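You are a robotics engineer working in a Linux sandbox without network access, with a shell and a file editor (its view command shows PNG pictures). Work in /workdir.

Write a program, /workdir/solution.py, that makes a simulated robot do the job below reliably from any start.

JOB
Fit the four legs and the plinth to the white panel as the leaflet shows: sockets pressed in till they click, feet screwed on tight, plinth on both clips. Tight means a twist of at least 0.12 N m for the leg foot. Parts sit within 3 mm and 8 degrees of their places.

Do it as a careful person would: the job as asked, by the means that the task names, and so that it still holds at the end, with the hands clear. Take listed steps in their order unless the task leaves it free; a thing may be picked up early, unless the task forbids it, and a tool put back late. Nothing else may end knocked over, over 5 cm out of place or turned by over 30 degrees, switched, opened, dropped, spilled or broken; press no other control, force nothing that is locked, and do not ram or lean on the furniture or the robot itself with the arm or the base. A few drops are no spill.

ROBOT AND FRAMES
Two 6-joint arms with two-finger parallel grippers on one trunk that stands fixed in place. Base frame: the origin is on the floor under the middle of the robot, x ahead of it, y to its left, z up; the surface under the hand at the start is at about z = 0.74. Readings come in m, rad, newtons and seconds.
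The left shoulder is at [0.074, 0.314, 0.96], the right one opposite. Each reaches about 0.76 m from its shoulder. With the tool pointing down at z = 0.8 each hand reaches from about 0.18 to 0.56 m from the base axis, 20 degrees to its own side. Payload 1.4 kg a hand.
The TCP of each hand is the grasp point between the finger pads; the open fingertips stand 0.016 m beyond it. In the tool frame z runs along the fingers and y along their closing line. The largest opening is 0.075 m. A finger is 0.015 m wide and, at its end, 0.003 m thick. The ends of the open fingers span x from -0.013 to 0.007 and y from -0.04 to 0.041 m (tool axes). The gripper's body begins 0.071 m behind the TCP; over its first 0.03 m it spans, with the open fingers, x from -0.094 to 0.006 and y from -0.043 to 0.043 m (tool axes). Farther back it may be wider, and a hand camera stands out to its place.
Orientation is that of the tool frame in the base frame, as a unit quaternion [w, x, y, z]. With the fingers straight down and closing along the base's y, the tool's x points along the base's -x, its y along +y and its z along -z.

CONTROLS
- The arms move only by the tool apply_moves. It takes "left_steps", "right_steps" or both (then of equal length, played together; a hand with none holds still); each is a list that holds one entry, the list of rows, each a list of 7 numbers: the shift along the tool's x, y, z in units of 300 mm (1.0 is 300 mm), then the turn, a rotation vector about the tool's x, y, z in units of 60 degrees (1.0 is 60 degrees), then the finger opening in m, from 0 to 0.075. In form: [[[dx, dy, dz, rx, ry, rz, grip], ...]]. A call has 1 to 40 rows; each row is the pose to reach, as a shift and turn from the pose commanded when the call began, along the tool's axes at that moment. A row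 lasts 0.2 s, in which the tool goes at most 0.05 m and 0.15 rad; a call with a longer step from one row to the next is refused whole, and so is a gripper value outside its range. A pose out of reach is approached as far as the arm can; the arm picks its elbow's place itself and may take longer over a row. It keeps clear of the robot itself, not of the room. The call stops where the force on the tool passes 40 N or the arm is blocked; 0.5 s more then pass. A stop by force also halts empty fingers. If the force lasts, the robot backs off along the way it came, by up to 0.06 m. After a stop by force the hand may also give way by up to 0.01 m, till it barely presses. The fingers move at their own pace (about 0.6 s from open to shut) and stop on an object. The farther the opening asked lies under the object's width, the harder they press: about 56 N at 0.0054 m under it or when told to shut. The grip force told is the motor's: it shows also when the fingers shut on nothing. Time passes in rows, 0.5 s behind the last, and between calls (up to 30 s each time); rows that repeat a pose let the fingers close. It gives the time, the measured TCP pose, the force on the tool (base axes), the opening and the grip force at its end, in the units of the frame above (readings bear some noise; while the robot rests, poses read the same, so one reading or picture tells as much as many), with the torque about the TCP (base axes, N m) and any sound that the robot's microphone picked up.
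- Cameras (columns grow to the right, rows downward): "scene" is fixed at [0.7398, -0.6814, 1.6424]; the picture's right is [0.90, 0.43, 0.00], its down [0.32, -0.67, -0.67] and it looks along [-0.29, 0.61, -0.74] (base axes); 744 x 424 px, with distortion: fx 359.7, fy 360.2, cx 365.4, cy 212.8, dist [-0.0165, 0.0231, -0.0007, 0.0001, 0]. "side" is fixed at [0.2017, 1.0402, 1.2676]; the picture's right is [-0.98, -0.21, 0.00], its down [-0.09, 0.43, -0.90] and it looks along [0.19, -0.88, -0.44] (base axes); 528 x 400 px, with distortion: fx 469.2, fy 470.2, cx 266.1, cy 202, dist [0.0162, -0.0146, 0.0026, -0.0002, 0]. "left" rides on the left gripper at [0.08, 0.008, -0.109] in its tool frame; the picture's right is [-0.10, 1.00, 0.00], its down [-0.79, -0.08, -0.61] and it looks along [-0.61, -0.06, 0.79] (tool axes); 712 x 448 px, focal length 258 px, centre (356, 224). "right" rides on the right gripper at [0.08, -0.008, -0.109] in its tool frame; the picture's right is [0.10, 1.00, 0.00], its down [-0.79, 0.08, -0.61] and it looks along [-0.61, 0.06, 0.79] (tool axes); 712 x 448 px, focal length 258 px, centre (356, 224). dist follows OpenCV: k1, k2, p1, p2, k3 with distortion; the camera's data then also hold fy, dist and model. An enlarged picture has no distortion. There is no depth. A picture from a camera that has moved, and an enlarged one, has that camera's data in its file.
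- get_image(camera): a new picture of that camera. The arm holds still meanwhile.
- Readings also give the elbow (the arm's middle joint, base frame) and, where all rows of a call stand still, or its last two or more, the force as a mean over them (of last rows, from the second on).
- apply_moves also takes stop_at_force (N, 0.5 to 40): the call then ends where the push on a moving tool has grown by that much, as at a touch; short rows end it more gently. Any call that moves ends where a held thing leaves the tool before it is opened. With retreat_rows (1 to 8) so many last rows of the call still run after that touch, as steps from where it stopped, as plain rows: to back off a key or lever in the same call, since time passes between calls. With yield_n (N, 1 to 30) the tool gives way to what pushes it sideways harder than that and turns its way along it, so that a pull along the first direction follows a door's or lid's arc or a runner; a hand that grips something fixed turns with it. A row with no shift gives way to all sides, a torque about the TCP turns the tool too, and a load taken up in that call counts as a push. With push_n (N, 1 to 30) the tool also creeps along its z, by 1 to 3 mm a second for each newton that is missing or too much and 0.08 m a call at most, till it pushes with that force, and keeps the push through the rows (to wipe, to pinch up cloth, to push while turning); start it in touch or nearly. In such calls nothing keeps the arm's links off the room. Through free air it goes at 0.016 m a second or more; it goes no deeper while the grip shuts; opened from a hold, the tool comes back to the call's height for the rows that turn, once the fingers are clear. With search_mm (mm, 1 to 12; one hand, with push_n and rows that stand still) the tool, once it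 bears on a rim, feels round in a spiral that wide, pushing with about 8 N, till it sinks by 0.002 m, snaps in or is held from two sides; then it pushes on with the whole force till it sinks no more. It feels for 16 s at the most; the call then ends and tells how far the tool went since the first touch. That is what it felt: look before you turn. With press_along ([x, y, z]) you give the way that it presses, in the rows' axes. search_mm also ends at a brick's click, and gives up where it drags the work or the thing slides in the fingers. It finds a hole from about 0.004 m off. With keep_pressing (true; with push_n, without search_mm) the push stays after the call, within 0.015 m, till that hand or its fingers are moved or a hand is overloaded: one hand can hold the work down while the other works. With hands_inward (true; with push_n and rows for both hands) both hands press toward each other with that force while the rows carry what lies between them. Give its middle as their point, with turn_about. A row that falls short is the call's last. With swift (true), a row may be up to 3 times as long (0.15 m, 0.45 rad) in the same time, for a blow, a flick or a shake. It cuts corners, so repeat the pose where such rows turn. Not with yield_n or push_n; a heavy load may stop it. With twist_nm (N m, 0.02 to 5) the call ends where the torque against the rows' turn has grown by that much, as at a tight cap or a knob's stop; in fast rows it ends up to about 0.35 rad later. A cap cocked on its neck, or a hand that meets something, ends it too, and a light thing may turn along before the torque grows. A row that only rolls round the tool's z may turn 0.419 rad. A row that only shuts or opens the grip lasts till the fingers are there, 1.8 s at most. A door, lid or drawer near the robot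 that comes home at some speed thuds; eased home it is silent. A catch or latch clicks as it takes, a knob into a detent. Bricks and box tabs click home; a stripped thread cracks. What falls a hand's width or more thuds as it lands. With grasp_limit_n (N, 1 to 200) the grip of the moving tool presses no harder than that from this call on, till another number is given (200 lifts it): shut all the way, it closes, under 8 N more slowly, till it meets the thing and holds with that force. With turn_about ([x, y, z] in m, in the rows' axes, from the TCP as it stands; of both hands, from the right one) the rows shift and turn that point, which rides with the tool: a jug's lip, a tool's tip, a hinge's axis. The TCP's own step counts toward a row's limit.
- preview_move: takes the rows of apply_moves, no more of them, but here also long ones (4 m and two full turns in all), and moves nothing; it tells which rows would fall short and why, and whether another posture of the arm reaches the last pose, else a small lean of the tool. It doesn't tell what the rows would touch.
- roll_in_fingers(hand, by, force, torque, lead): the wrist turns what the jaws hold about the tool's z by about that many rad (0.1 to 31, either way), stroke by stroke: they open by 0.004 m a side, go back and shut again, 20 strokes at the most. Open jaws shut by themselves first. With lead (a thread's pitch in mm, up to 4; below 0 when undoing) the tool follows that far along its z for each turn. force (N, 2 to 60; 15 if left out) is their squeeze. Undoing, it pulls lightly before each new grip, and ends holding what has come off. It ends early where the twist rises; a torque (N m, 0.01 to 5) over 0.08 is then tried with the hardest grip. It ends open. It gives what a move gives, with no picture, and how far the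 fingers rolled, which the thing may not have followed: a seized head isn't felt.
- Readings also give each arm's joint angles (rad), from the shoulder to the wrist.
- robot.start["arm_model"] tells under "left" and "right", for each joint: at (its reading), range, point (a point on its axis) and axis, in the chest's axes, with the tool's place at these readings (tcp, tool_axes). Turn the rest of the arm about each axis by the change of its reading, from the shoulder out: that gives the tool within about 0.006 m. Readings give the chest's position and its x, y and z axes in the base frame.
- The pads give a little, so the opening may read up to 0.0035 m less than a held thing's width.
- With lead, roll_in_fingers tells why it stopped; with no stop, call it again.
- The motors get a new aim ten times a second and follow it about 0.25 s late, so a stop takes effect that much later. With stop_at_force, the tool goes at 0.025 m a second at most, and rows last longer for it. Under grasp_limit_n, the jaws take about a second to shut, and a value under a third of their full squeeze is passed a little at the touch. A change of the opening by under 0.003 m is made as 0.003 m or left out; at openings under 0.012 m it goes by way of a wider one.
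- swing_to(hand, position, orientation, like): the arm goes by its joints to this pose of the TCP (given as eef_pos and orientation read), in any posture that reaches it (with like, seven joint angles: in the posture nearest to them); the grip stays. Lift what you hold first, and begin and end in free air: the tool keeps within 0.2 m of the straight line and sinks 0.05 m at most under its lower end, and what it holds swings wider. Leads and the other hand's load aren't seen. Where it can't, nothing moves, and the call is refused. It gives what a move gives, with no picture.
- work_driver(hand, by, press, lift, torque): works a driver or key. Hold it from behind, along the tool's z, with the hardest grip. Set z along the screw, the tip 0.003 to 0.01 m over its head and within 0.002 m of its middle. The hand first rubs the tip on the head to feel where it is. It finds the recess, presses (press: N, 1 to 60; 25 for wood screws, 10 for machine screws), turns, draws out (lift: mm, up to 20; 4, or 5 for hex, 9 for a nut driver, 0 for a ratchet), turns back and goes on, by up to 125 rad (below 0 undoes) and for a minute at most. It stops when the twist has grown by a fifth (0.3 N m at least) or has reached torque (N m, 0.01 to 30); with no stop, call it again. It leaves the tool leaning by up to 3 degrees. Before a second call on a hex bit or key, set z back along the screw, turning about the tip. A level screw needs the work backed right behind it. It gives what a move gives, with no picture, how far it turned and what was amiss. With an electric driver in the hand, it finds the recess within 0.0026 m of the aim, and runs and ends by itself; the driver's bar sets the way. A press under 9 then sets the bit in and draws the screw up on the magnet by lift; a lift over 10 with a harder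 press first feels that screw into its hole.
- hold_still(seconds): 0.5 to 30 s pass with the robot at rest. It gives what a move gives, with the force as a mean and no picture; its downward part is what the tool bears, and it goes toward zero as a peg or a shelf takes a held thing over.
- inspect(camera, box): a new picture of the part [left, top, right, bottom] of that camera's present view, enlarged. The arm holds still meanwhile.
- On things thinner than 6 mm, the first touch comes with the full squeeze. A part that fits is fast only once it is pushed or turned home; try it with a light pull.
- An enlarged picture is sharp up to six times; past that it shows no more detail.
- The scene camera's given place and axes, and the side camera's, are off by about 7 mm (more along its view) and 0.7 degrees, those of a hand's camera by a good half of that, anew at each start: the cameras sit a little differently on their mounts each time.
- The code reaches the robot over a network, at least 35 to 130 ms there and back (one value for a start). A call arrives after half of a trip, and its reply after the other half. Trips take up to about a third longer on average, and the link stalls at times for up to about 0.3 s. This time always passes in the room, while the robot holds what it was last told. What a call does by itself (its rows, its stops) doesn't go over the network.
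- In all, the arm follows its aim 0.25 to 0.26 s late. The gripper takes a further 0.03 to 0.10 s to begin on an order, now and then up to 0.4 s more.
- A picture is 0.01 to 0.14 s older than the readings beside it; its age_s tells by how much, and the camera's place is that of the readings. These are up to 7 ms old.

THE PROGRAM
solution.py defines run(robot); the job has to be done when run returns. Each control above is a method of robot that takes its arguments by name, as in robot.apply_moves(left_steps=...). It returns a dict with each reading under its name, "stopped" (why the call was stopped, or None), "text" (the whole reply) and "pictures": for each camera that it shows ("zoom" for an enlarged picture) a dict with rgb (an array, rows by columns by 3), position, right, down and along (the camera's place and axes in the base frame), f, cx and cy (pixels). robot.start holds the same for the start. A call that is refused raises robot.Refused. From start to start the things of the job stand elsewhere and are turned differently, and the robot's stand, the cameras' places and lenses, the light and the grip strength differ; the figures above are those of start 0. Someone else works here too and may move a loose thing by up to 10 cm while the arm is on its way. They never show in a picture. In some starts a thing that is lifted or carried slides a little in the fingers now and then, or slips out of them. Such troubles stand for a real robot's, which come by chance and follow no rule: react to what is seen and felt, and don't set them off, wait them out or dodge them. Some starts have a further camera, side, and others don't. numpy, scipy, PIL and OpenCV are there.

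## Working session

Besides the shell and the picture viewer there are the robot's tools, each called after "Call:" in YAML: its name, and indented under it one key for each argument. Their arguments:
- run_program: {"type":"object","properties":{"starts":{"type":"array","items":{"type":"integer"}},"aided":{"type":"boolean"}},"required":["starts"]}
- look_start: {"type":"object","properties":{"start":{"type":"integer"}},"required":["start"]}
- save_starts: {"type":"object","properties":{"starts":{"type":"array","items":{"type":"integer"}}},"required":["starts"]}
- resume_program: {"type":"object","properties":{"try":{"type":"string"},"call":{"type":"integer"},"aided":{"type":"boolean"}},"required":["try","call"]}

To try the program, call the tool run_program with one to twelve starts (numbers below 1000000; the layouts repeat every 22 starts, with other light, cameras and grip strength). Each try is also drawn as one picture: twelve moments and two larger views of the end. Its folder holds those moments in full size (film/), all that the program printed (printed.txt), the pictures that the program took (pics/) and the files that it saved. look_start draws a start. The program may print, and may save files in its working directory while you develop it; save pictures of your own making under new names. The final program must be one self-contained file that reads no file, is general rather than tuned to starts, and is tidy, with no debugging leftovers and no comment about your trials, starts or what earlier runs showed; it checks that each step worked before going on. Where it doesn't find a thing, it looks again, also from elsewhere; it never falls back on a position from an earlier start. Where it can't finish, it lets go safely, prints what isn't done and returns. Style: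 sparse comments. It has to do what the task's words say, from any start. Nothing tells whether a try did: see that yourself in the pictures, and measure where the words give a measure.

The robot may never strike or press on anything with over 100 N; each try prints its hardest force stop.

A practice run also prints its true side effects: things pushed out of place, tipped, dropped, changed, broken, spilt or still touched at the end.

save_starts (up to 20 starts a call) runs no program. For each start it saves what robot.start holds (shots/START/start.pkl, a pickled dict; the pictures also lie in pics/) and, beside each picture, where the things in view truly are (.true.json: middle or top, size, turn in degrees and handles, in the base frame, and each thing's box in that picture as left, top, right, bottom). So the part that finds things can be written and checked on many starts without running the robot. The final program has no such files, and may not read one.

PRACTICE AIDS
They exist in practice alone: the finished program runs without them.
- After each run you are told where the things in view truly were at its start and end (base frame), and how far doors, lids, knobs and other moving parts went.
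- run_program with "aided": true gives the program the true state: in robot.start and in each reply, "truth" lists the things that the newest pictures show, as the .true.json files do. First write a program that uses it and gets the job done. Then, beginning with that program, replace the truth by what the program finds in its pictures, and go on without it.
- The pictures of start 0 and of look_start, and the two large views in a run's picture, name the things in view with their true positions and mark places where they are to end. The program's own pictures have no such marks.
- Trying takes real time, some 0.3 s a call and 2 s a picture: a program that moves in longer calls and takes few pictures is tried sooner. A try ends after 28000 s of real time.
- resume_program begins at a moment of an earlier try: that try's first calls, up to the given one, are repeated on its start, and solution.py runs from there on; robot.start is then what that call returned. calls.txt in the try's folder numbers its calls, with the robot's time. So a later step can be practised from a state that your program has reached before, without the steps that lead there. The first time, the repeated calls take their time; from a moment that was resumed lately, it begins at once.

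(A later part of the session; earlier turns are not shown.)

```bash
cd /workdir; cat dev/p9_steps.py
```

```text
# ---------------------------------------------------------------- the steps

# The palm meets the tube's top before a clip is quite down, so the clip is let go a little higher.
HOVER, CLIP_DROP = 0.06, 0.02
# How a part enters: its slant in degrees, how far its seat gives way, and the depth that shows it is in (mm).
ENTRIES = {"socket": (8, 0, 3.5), "tube": (5, 0, 3.5), "clip": (-6, 8, 4.2), "foot": (0, 0, 3.5)}
# Offsets (mm, toward the arm and across) at which a part is tried, in three rounds.
TRIES = [[(0, 0), (0, 1.5), (0, -1.5)], [(0, 0), (2, 0), (-2, 0)], [(0, 3), (0, -3), (2, 2), (2, -2), (-2, 2), (-2, -2)]]
THREAD_TURNS = 4.0
# With this grip the turning fingers slip on the foot before its thread is at risk; the hands must feel TIGHT.
TURNING_GRIP, TIGHT = 12, 0.23
CLIP_GRIP = 10
PLINTH_WEIGHT = 5.2
# The plinth creeps away from the arm while the panel takes its weight.
CREEP = np.array([1.0, 2.1, 0]) * MM
# Heights of the plinth over the panel: where its rails meet the clips, and where it is brought up to them.
ON_CLIPS, OVER_CLIPS = 0.025, 0.034
# How far before its place the plinth waits, in the air and on the panel.
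STAND_OFF, BEFORE_CLIPS = 0.018, 0.013
SIDE_STANDS = [(55, 20, 0.24), (80, 20, 0.24)]
STANDS_ROUND = [(85, 20, 0.24), (50, 20, 0.24), (15, 20, 0.24), (-20, 20, 0.24)]
LEG_STANDS = [(75, 25, 0.28), (10, 25, 0.28)]
PLINTH_STANDS = [(65, 30, 0.32), (40, 30, 0.33), (15, 35, 0.35)]


class Job(Bench):
    """The steps of the leaflet."""

    def __init__(self, robot):
        super().__init__(robot)
        self.done = set()

    # Getting a part into its seat.

    def sight_seat(self, arm, kind, hole, anew):
        """Measures the place where the held part has to enter, and the part anew if asked; gives that place."""
        under = SEATS[kind][0]
        support = self.panel if under == "panel" else self.legs[hole][under]
        local = np.r_[hole, 0] * MM if under == "panel" else support.points[:, 2].max() * Z
        mouth = Body("mouth", support.T @ pose(local), [Round(-30, 0, 25, BLACK)])
        view = self.check_hold(arm, mouth) if anew else None
        arm.held.T = arm.T @ arm.hold
        for body in {"panel": [support], "socket": [support, self.panel], "tube": [support]}[under]:
            view = arm.look() if body is self.panel else view or self.close_up(arm, arm.held, mouth)
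            view.hidden.append(arm.held)
            seen, others = Body(body.kind, body.T), [other for other in self.near(body) if other is not arm.held]
            spreads = {"panel": [4, 4, 1, 0.3, 0.3, 1], "socket": [4, 4, 1, 0.5, 0.5, 1], "tube": [5, 5, 1, 2, 2, 1]}
            found, count, _ = refine(seen, [view], hinged(seen, mouth.T, spreads[body.kind]), others,
                                     (8, 5, 3, 1.5, 1, 0.7), step=2 * MM)
            log("seat", body.kind, "%.2f" % found, count, (gap(mouth.T, seen.T @ inv(body.T) @ mouth.T) * 1e3).round(1))
            view.hidden.pop()
            show(view, [seen, arm.held], others, "seat")
            if found > 0.4 and count > 25:
                place = apply(seen.T @ inv(body.T), mouth.T[:3, 3])
                if body is self.panel:
                    self.shift_panel(seen.T)
                else:
                    body.T = seen.T
                return place
        return mouth.T[:3, 3] if not anew or under == "socket" else None

    def hover(self, arm, hole, T):
        """Brings the held part close over its seat, which it would enter at T; gives the seat's measured place."""
        kind = arm.held.kind
        self.travel(arm, arm.joints(nudged(T, HOVER * Z) @ inv(arm.hold)))
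        mouth = self.sight_seat(arm, kind, hole, True)
        if mouth is None:
            arm.glide(nudged(T, HOVER / 2 * Z) @ inv(arm.hold), 0.3)
            mouth = self.sight_seat(arm, kind, hole, True)
        if mouth is None:
            raise Trouble(f"the place for the {kind} is not to be seen")
        arm.glide(pose(mouth + 0.014 * Z, T[:3, :3]) @ inv(arm.hold), 0.3)
        return mouth if kind == "foot" else self.sight_seat(arm, kind, hole, False)

    def enter(self, arm, mouth, R, aside):
        """Tries to get the held part's end into or over the mouth. It is slanted so that its low edge dips, and drawn to the wall."""
        slant, play, depth = ENTRIES[arm.held.kind]
        inward = unit((arm.base - mouth) * [1, 1, 0])
        across, arc = np.cross(Z, inward), arm.rates()[:3, 1]
        target = mouth + (aside[0] - 2 * (slant != 0)) * MM * inward + aside[1] * MM * across
        slanted = turn(across * slant * DEG) @ R
        arm.glide(pose(target + 0.007 * arc / arc[2], slanted) @ inv(arm.hold), 0.2)
        arm.trim(pose(target))
        arm.lower(mouth[2] - 0.006)
        log("  poke", ((arm.tip - mouth) @ np.c_[inward, across, Z] * 1e3).round(1))
        for drag in (0.7, 1.4, 2.1, 2.8, 3.5, 4, 4, 4.5, 5) if slant else (0, 0):
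            gone = (arm.tip - target) @ inward
            if arm.tip[2] < mouth[2] - depth * MM or gone > 0.007 + 1.5 * play * MM:
                break
            at = target + max(gone, min(gone + 0.003, play * MM)) * inward
            arm.bear(pose([*at[:2], arm.tip[2] - 0.002], slanted), drag * inward - 2.5 * Z)
            log("  drag", ((arm.tip - mouth) @ np.c_[inward, across, Z] * 1e3).round(1), arm.force)
        if arm.tip[2] < mouth[2] - depth * MM:
            if arm.held.kind == "socket":
                return True
            for _ in range(3):
                at = arm.tip + (mouth - arm.tip) * (play > 0) / 2
                arm.bear(pose([*at[:2], arm.tip[2] - 0.004], R), -1.5 * Z)
                log("  sink", ((arm.tip - mouth) @ np.c_[inward, across, Z] * 1e3).round(1), arm.force)
                if arm.tip[2] < mouth[2] - 0.008:
                    return True
        arm.ease()
        arm.glide(nudged(arm.T, (mouth[2] + 0.01 - arm.tip[2]) * Z), 0.2)
        return False

    def insert(self, kind, hole, span=0):
        """Fetches a part and gets its end into or onto its seat; gives the arm and the part's pose when home."""
        short = CLIP_DROP * (kind == "clip")
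        slide = SEATS[kind][2] * MM - short
        rises = (slide / 2, slide + 0.01, slide + HOVER)
        end = self.options(kind, self.home(kind, hole, short), rises, reserve=0.3)
        arm = self.fetch(kind, ndimage.minimum_filter1d(end, 2 * span + 1, mode="wrap").max(2))
        for tries in TRIES:
            home = self.turned(arm, [self.home(kind, hole, short)], rises, span)
            self.tried[1:] = [(arm, home @ inv(arm.hold))]
            mouth, R = self.hover(arm, hole, nudged(home, slide * Z)), home[:3, :3]
            for aside in tries:
                if self.enter(arm, mouth, R, aside):
                    arm.held.T, arm.held.fitted, self.legs[hole][kind] = self.home(kind, hole), True, arm.held
                    return arm, pose([*(mouth if kind == "clip" else arm.tip)[:2], mouth[2] - slide], R)
        raise Trouble(f"the {kind} doesn't go in")

    def plan_regrip(self, part, home):
        """The arm and grasp for a part in its seat, and the pose nearest to home that they bring it to; or None."""
        way, (tools, widths) = gap(part.T, home)[5], grasps(part.kind)
        for most in np.array([75, 50, 30, 20, 12, 7]) * DEG:
            goal = nudged(home, w=Z * (np.clip(way, -most, most) - way))
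            rating = np.min([self.options(part.kind, between(part.T, goal, t), (), part) for t in (0, 0.5, 1)], 0)
            if np.isfinite(rating.max()):
                side, k, heading = np.unravel_index(rating.argmax(), rating.shape)
                log("regrip", self.arms[side].side, "%.0f of %.0f" % (np.clip(way, -most, most) / DEG, way / DEG), "%.2f" % rating.max())
                return self.arms[side], tools[k, heading], widths[k], goal
        return None

    def regrip(self, part, home):
        plan = self.plan_regrip(part, home)
        if not plan:
            raise Trouble(f"the {part.kind} can't be gripped again")
        arm, tool, width, goal = plan
        self.park(self.other(arm))
        if part.kind == "clip":
            # High and light, lest the fingers turn the socket and the panel with it.
            self.take(arm, part, pose(2 * MM * Z) @ tool, width, limit=CLIP_GRIP)
        else:
            self.take(arm, part, tool, width)
        return arm, pose([*arm.tip[:2], goal[2, 3]], goal[:3, :3])

    def begin(self, kind, hole, span=0):
        if kind in self.legs[hole]:
            return self.regrip(self.legs[hole][kind], self.home(kind, hole))
        return self.insert(kind, hole, span)

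    def finish(self, arm, hole, over=0.0):
        """Lets go of the part and sees that it stands in its place, or so far over it."""
        part = arm.held
        arm.ease()
        self.let_go(arm)
        part.T = home = self.home(part.kind, hole, over)
        try:
            self.relook(arm, part)
        except Lost:
            self.measure(arm, part, SIDE_STANDS, [3, 3, 6, 2, 2, 5])
        if part.T[2, 3] - home[2, 3] > 0.004:
            raise Trouble(f"the {part.kind} stands too high")

    def press_in(self, arm, home):
        """Pushes harder and harder on the held part till its socket clicks; a bare socket is also rocked once."""
        for force in (4, 9, 14, 18, 21, 24, 26, 28, 30, 33, 36):
            for rock in [0 * Z, *ring(4 * (force == 24 and arm.held.kind == "socket"))]:
                stopped = arm.bear(pose([*home[:2, 3], arm.tip[2] - MM], turn(rock * 5 * DEG) @ home[:3, :3]), -force * Z)
                log("  press", force, rock.round(), ((arm.tip - home[:3, 3]) * 1e3).round(1), arm.force)
                if arm.held.clicked or stopped and not rock.any():
                    return

    def sight_socket(self, arm, hole):
        """Measures a socket that hasn't clicked; tells whether it is right down all the same."""
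        socket = self.legs[hole]["socket"]
        socket.T = self.home("socket", hole, 0.003)
        self.measure(arm, socket, SIDE_STANDS, [2, 2, 4, 6, 6, 0.1], [nudged(socket.T, w=way * 8 * DEG) for way in ring(6)])
        log("socket off", (gap(self.home("socket", hole), socket.T) * 1e3).round(1))
        return socket.T[2, 3] - self.home("socket", hole)[2, 3] < 1.5 * MM and lean(socket.T) < 2 * DEG

    def fit_socket(self, hole):
        for again in range(3):
            arm, home = self.begin("socket", hole)
            self.press_in(arm, home)
            if arm.held.clicked:
                arm.bear(home, -2 * Z)
                return self.finish(arm, hole)
            arm.ease()
            self.let_go(arm)
            if self.sight_socket(arm, hole) and again:
                return None
        raise Trouble("the socket didn't click")

    def slide_home(self, arm, home, force):
        arm.glide(nudged(home, 0.002 * Z) @ inv(arm.hold), 0.22)
        log("  slid", ((arm.tip - home[:3, 3]) * 1e3).round(1), arm.force)
        for push in (force, 2 * force, 3 * force):
            arm.bear(pose([*home[:2, 3], min(arm.tip[2], home[2, 3] + 0.004) - MM], home[:3, :3]), -push * Z)
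            log("  press", ((arm.tip - home[:3, 3]) * 1e3).round(1), arm.force)
            if arm.tip[2] < home[2, 3] + MM:
                break

    def fit_tube(self, hole):
        arm, home = self.begin("tube", hole)
        self.slide_home(arm, home, 6)
        self.finish(arm, hole)

    def fit_clip(self, hole):
        arm, home = self.begin("clip", hole)
        self.slide_home(arm, home, 2)
        self.finish(arm, hole)
        self.align_clip(hole)

    def sight_clip(self, arm, hole):
        """How far the clip's tab is turned away from the plinth's place."""
        clip, home = self.legs[hole]["clip"], self.home("clip", hole)
        guesses = [nudged(home, w=Z * by * DEG) for by in range(0, 360, 18)]
        for stands in (SIDE_STANDS, STANDS_ROUND):
            clip.T = pose(home[:3, 3], turn(Z * turn_of(clip.T)[2]))
            self.measure(arm, clip, stands, [1.5, 1.5, 1.5, 1, 1, 15], guesses)
            log("clip off", gap(home, clip.T)[5] / DEG)
            if abs(gap(home, clip.T)[5]) < 15 * DEG:
                break
        return abs(gap(home, clip.T)[5])

    def align_clip(self, hole):
        """Turns the clip's tab toward the plinth's place, in several goes if there is little room."""
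        clip, looker, allowed = self.legs[hole]["clip"], self.arms[hole[1] < 0], [2, 2, 2.5, 6]
        for _ in range(16):
            self.park(self.other(looker))
            off = self.sight_clip(looker, hole) / DEG
            if off < allowed[0] or off < 6 and not self.plan_regrip(clip, self.home("clip", hole)):
                return
            if off < 12 and len(allowed) > 1:
                allowed.pop(0)
            arm, clip.T = self.regrip(clip, self.home("clip", hole))
            arm.glide(nudged(clip.T, 0.002 * Z) @ inv(arm.hold), 0.2)
            arm.ease()
            self.let_go(arm)
        raise Trouble("the clip doesn't point at the plinth's place")

    # Screwing.

    def swing(self, arm, frame, start, end, push=None):
        """Leads the hand round the frame's axis from one heading to another."""
        headings = np.linspace(start, end, int(abs(end - start) / 8) + 2)[1:]
        path = arm.joints(np.array([frame @ pose(R=turn(Z * heading * DEG)) for heading in headings]) @ inv(arm.hold))
        arm.follow(path, 1.0 if push is None else 0.9, push=push)

    def take_foot(self, arm, hole, tool, heading, approach, limit=FULL_GRIP):
        """Grips the foot on its tube; gives the frame to turn it about."""
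        foot = self.legs[hole]["foot"]
        self.take(arm, foot, pose(R=turn(Z * heading * DEG)) @ tool, 0.051, approach, limit)
        arm.hold = inv(tool)
        return pose(foot.T[:3, 3], self.panel.T[:3, :3])

    def plan_run_in(self, hole):
        """The hand and grasp that turn the foot best, and the headings between which they do."""
        tools, bodies = self.home("foot", hole) @ FOOT_TURNS, self.bodies(*self.legs[hole].values()) + FIXTURES
        rating = np.array([ratings(arm, tools, 0.051, bodies, (THREAD,), 0.25) for arm in self.arms])
        spans = range(2, 9)
        rating = np.array([ndimage.minimum_filter1d(rating, 2 * span + 1, mode="wrap") + 0.8 * np.log(span) for span in spans])
        if not np.isfinite(rating.max()):
            raise Trouble("no hand finds room to turn the foot")
        span, side, row, heading = np.unravel_index(rating.argmax(), rating.shape)
        log("run in", self.arms[side].side, "tilt", 8 * row, "span", 20 * spans[span], "%.2f" % rating.max())
        return self.arms[side], FOOT_TURNS[row, 0], 10 * (heading + spans[span]), 10 * (heading - spans[span])

    def fit_foot(self, hole):
        """Sets a foot into its tube and runs it in; the push keeps the tube from turning along."""
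        if "foot" not in self.legs[hole]:
            arm, home = self.insert("foot", hole, 2)
            arm.glide(nudged(home, THREAD * Z) @ inv(arm.hold), 0.2)
            self.swing(arm, nudged(home, THREAD * Z), 0, -20, -6 * Z)
< truncated lines 279-414 >
... - 4 * excess - 30 * (0.018 - room) - 9 * (room < 0.002)

    def plan_draw(self, reach):
        """The hand, leg, grasp and pull that bring the panel to where reach rates it best; None if there is no gain."""
        best, plan = reach(self.panel.T) + 0.4, None
        pulls = square_grid(np.arange(-70, 41, 10), np.arange(-45, 46, 5)).reshape(-1, 3) * MM
        options = [(self.place_worth(self.drawn(hole, pull), reach) - 3 * norm(pull) - 0.3 * (hole in FAR), hole, pull)
                   for hole, pull in itertools.product(HOLES, pulls)]
        for value, hole, pull in sorted(options, key=lambda option: -option[0]):
            if value <= best:
                break
            tools = self.legs[hole]["tube"].T @ TUBE_HOLDS
            ends = ((tools, self.bodies(self.legs[hole]["tube"]) + FIXTURES),
                    (self.drawn(hole, pull) @ inv(self.panel.T) @ tools, self.unfitted()))
            rating = np.array([np.min([ratings(arm, at, 0.034, near, (), 0.2, FROM_THE_SIDE) for at, near in ends], 0)
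                               - self.doubts(arm, tools) - 20 * TUBE_HOLDS[..., 2, 3] for arm in self.arms])
            if np.isfinite(rating.max()):
                side, *at = np.unravel_index(rating.argmax(), rating.shape)
                log("draw", "%.2f -> %.2f" % (best - 0.4, value), self.arms[side].side, hole, pull, gap(self.table, self.drawn(hole, pull)))
                return self.arms[side], hole, TUBE_HOLDS[tuple(at)], pull
        return None

    def plan_detour(self, reach):
        """The next pull toward a good place for the panel that no single pull gets it to."""
        def apart(A, B):
            return norm(apply(A, self.panel.points) - apply(B, self.panel.points)).mean()

        places = [nudged(self.table, shift * MM, Z * angle * DEG) for angle in range(-18, 19, 4)
                  for shift in square_grid(np.arange(-40, 21, 8), np.arange(-32, 33, 8)).reshape(-1, 3)]
        worth, goal = max(((self.place_worth(T, reach) - 15 * apart(T, self.panel.T), T) for T in places), key=lambda place: place[0])
        log("detour", "%.2f" % worth, gap(self.table, goal))
        return self.plan_draw(lambda T: -100 * apart(T, goal)) if np.isfinite(worth) else None

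    def draw_panel(self, arm, hole, tool, pull):
        """Slides the panel a little by one of its legs."""
        self.park(self.other(arm))
        self.take(arm, self.legs[hole]["tube"], tool, 0.034, FROM_THE_SIDE)
        start, goal = arm.tip, self.drawn(hole, pull) @ inv(self.panel.T) @ arm.T
        for force in np.arange(2.5, 13, 0.8):
            arm.glide(goal, 0.2, force * unit(pull) - 4 * Z)
            log("  drawn", force, (arm.tip - start) * 1e3, arm.force)
            if (arm.tip - start - pull) @ unit(pull) > -0.005:
                break
        self.shift_panel(self.drawn(hole, (arm.tip - start) * [1, 1, 0]))
        arm.ease()
        self.let_go(arm)
        self.settle(hole)
        views = [self.view(arm, self.panel.T[:3, 3], aside, 18, 0.4) for aside in (-35, 0, 35)]
        self.find_panel([view for view in views if view])
        self.done.discard(("check_leg", hole))

    def draw_nearer(self, reach):
        for _ in range(6):
            plan = self.plan_draw(reach) or reach(self.panel.T) == -np.inf and self.plan_detour(reach)
            if not plan:
                break
            self.draw_panel(*plan)

    def carry(self, arm, goal):
        """Carries the plinth upright to the goal, by way of a place beside it if the straight way is too close."""
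        start, bodies, best = arm.T @ arm.hold, self.around(arm), (-np.inf,)
        for out, aside in itertools.product((0, 0.02, 0.04), (0, -0.05, -0.1, -0.15)):
            via = goal @ pose([out, -aside * arm.sign, 0.006]) @ inv(arm.hold)
            path = np.vstack([arm.line(via), arm.line(goal @ inv(arm.hold), via)])
            if slack(path).min() > 0:
                room = min(clearance(carried(arm, path, arm.held, arm.hold), 0.0, bodies).min(),
                           clearance(*arm_cloud(arm, path, arm.width), bodies).min())
                best = max(best, (min(room, 0.015) - 0.01 * (out - aside), path), key=lambda way: way[0])
        log("carry", best[0])
        if best[0] < 0.002:
            raise Trouble("the plinth finds no free way")
        arm.follow(best[1], 0.35)

    def hang(self, arm, T, rise=0.0):
        """Brings the plinth to where the shoulder alone would lower it by rise onto T."""
        arc = arm.rates()[:, 1]
        T = nudged(T, *(rise * arc / arc[2]).reshape(2, 3)) @ inv(arm.hold)
        arm.glide(T, 0.15)
        arm.correct(T, 0.0025, 5)

    def sight_plinth(self, arm, plinth):
        """Measures the plinth with the other hand's camera; gives how far it is off its place, in the panel's axes."""
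        if arm.held:
            plinth.T = arm.T @ arm.hold
        guesses = [plinth.T @ pose(shift) for shift in ring(4) * [0.015, 0.011, 0]]
        self.measure(self.other(arm), plinth, PLINTH_STANDS, [6, 6, 5, 3, 2, 2], guesses)
        arm.hold = inv(arm.T) @ plinth.T
        log("plinth off", self.plinth_off(plinth.T)[:3] * 1e3, self.plinth_off(plinth.T)[3:] / DEG)
        return self.plinth_off(plinth.T)

    def plinth_off(self, T):
        return gap(pose(), inv(self.home("plinth")) @ T)

    def on_panel(self, T):
        return norm(self.plinth_off(T)[:2]) < 0.04

    def on_clips(self, T):
        return (abs(self.plinth_off(T)[[0, 1, 2, 5]]) < [0.0045, 0.009, ON_CLIPS - 0.007, 2.5 * DEG]).all()

    def plinth_starts(self):
        """The plinth, and the ratings by arm and grasp for lifting it."""
        if not self.loose("plinth"):
            raise Lost("the plinth is not to be seen")
        plinth = self.loose("plinth")[0]
        return plinth, self.options("plinth", plinth.T, (0.06,), plinth)[..., 0]

    def take_plinth(self):
        (plinth, start), end = self.plinth_starts(), self.plinth_ways(self.panel.T)
        if self.on_panel(plinth.T):
            start = end
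        rating = np.minimum(start, end) + 0.1 * (start + end)
        if not np.isfinite(rating.max()):
            self.done.discard(("bring_into_reach", None))
            raise Trouble("the plinth can't be brought to its place")
        side, k = np.unravel_index(rating.argmax(), rating.shape)
        arm, (tools, widths) = self.arms[side], grasps("plinth")
        log("plinth grasp", arm.side, k, start[side, k], end[side, k])
        self.park(self.other(arm))
        self.take(arm, plinth, tools[k, 0], widths[k], FROM_THE_SIDE if start is end else APPROACH)
        arm.load, arm.way_out = PLINTH_WEIGHT, FROM_THE_SIDE
        return arm

    def slide_on(self, arm, aside):
        """Tries to lower the plinth's rails over both clips, with its back lying against their heads."""
        home = self.home("plinth")
        tabs = [apply(inv(home) @ self.legs[hole]["clip"].T, 0.029 * X)[1] for hole in FAR]
        target = home @ pose([-0.0045, np.mean(tabs) + aside * MM, ON_CLIPS])
        self.hang(arm, target @ pose(0.002 * X), 0.009)
        arm.trim(target, (0, 2))
        log("  trimmed", (apply(inv(home), arm.tip) * 1e3).round(1), gap(home, arm.T @ arm.hold)[3:] / DEG)
        arm.lower(target[2, 3] - 0.012, 2)
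        log("  lowered", (apply(inv(home), arm.tip) * 1e3).round(1), arm.force)
        if arm.tip[2] < target[2, 3] - 0.007:
            arm.lower(target[2, 3] - 0.016)
            self.sight_plinth(arm, arm.held)
            if self.on_clips(arm.held.T):
                return True
        arm.ease()
        arm.lower(target[2, 3] + 0.009)
        return False

    def engage(self, arm):
        """Lifts the plinth and brings it down on the clips."""
        T, hover = arm.T, self.home("plinth") @ pose([STAND_OFF, 0, OVER_CLIPS])
        level = max(arm.tip[2] + 0.03, TABLE + 0.065) - arm.tip[2]
        for rise in (0.75 * level, level):
            arm.glide(nudged(T, rise * Z), 0.15)
            arm.weigh()
        self.carry(arm, hover)
        arm.weigh()
        for again, offsets in enumerate(((0, 1.8, -1.8), (0, -1, 1), (0, 3, -3))):
            self.hang(arm, hover)
            if again and max(self.sight_clip(self.other(arm), hole) for hole in FAR) > 6 * DEG:
                raise Trouble("a clip has turned")
            self.sight_plinth(arm, arm.held)
            checkpoint(self, arm.robot, "hover")
            if any(self.slide_on(arm, aside) for aside in offsets):
                return
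        raise Trouble("the plinth doesn't go onto the clips")

    def stand(self, arm, T):
        """Sets the held plinth down at T."""
        self.hang(arm, T, 0.005)
        arm.trim(T, (0, 2))
        log("  trimmed", (apply(inv(T), arm.tip) * 1e3).round(1), gap(T, arm.T @ arm.hold)[3:] / DEG)
        arm.lower(T[2, 3] - 0.002, 3)
        log("  lowered", (apply(inv(T), arm.tip) * 1e3).round(1), arm.force)
        arm.unload()
        log("  stood", (apply(inv(T), arm.tip) * 1e3).round(1), arm.force)
        self.let_go(arm)

    def stand_before_clips(self, arm):
        T, hover = arm.T @ arm.hold, self.home("plinth") @ pose([STAND_OFF, 0, OVER_CLIPS])
        self.hang(arm, nudged(T, max(hover[2, 3] - T[2, 3], 0) * Z))
        (self.hang if self.on_panel(T) else self.carry)(arm, hover)
        self.stand(arm, self.home("plinth") @ pose(BEFORE_CLIPS * X))

    def in_rail(self, plinth, hole):
        """Whether the head of this leg's clip is seen to lie in the plinth's rail."""
        looker = self.arms[hole[1] < 0]
        self.park(self.other(looker))
        turned = self.sight_clip(looker, hole)
        head = apply(inv(plinth.T) @ self.legs[hole]["clip"].T, 0.033 * X)
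        log("  head", head * 1e3)
        return turned < 9 * DEG and head[0] > -0.0065 and abs(head[1] - hole[1] * MM) < 0.005

    def bring_into_reach(self, _=None):
        """Draws the panel to where a hand can set the plinth on it."""
        plinth, start = self.plinth_starts()
        if not self.on_panel(plinth.T):
            self.draw_nearer(lambda T: (self.plinth_ways(T) + np.minimum(start, 0)).max())

    def fit_plinth(self, _=None):
        plinth, missed = self.plinth_starts()[0], np.zeros(3)
        if self.on_panel(plinth.T):
            self.sight_plinth(self.arms[self.plinth_ways(self.panel.T).max(1).argmax()], plinth)
        if not self.on_clips(plinth.T):
            for hole in FAR:
                self.align_clip(hole)
            checkpoint(self, self.arms[0].robot, "drawn")
        for allowed in (1.5, 1.7, 2.0, 2.3, 2.6):
            engaged = self.on_clips(plinth.T)
            arm = self.take_plinth()
            if engaged:
                self.hang(arm, self.home("plinth"), 0.008)
                self.sight_plinth(arm, plinth)
            else:
                self.engage(arm)
            self.stand(arm, self.home("plinth") @ pose(-missed - CREEP * [1, -arm.sign, 0]))
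            off = self.sight_plinth(arm, plinth)
            if not all(self.in_rail(plinth, hole) for hole in FAR):
                self.stand_before_clips(self.take_plinth())
                raise Trouble("a clip has missed its rail")
            if norm(off[:2]) + max(off[2] - 0.002, 0) < allowed * MM and abs(off[3:]).max() < 3 * DEG:
                return
            missed = np.clip(missed + 0.5 * off[:3] * [1, 1, 0], -0.002, 0.002)
        raise Trouble("the plinth doesn't stand in its place")

    # The whole job.

    def open_steps(self):
        """The steps still to do, in the leaflet's order; one whose part has gone is open again."""
        steps = [(name, hole) for name, _, holes in STEPS for hole in holes]
        self.done -= {(name, hole) for name, kind, holes in STEPS for hole in holes if hole and kind not in self.legs[hole]}
        return [step for step in steps if step not in self.done]

    def free(self, arm):
        """Empties the hand without dropping anything."""
        part = arm.held
        if part is None or part.fitted:
            if part:
                arm.ease()
            return self.let_go(arm)
        part.T = arm.T @ arm.hold
        if part.kind != "plinth":
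            return self.set_down(arm, *self.stopovers(part))
        rest = next(body.T for body in self.things if body.kind == "rest")
        if self.on_clips(part.T):
            self.stand(arm, self.home("plinth"))
        elif norm(gap(part.T, rest)[:3]) < 0.02:
            self.stand(arm, rest)
        else:
            self.stand_before_clips(arm)

    def withdraw(self):
        for arm in self.arms:
            self.free(arm)
        for arm in self.arms:
            self.park(arm)

    def give_up(self, arm):
        """Lowers whatever the hand still holds till it rests on something, and lets go."""
        while arm.held and not arm.held.fitted and arm.tip[2] > TABLE:
            level = arm.tip[2]
            arm.glide(nudged(arm.T, -0.015 * Z), 0.2)
            if arm.tip[2] > level - 0.006:
                break
        self.let_go(arm)
        self.park(arm)


STEPS = [("fit_socket", "socket", HOLES), ("fit_tube", "tube", HOLES), ("fit_clip", "clip", FAR),
         ("fit_foot", "foot", HOLES), ("tighten", "foot", HOLES), ("bring_into_reach", "plinth", [None]),
         ("check_leg", "foot", HOLES), ("fit_plinth", "plinth", [None])]
FAULTS = (Trouble, ArithmeticError, ValueError, LookupError, cv2.error)


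def describe(name, hole):
    place = f" ({'far' if hole in FAR else 'near'} {'left' if hole[1] > 0 else 'right'} leg)" if hole else ""
    return name.replace("_", " ") + place


def work(job, unsure=True):
    failures = collections.Counter()
    while steps := job.open_steps():
        name, hole = step = steps[0]
        try:
            if unsure:
                job.withdraw()
                job.take_stock()
                unsure = False
                checkpoint(job, job.arms[0].robot, "stock")
                continue
            log("#####", name, hole, "t%.0f" % job.arms[0].reply["clock"], "t%.0f" % job.arms[1].reply["clock"])
            job.tried = []
            getattr(job, name)(hole)
            job.done.add(step)
            checkpoint(job, job.arms[0].robot, name)
        except FAULTS as fault:
            print(f"{describe(*step)}: {fault}")
            log("!!!!!", traceback.format_exc()[-900:] if not isinstance(fault, Trouble) else fault)
            snapshot(job)
            job.failed += job.tried
            job.tried, unsure = [], True
            failures[step] += 1
            if failures[step] > MOST_FAILURES:
                break
    for clear in (job.withdraw, *(functools.partial(job.give_up, arm) for arm in job.arms)):
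        try:
            clear()
        except FAULTS as fault:
            print(f"clearing the hands: {fault}")
    left = [describe(*step) for step in job.open_steps()]
    print("Not done: " + ", ".join(left) if left else "All steps are done.")


MOST_FAILURES = 8


def run(robot):
    work(Job(robot))
```

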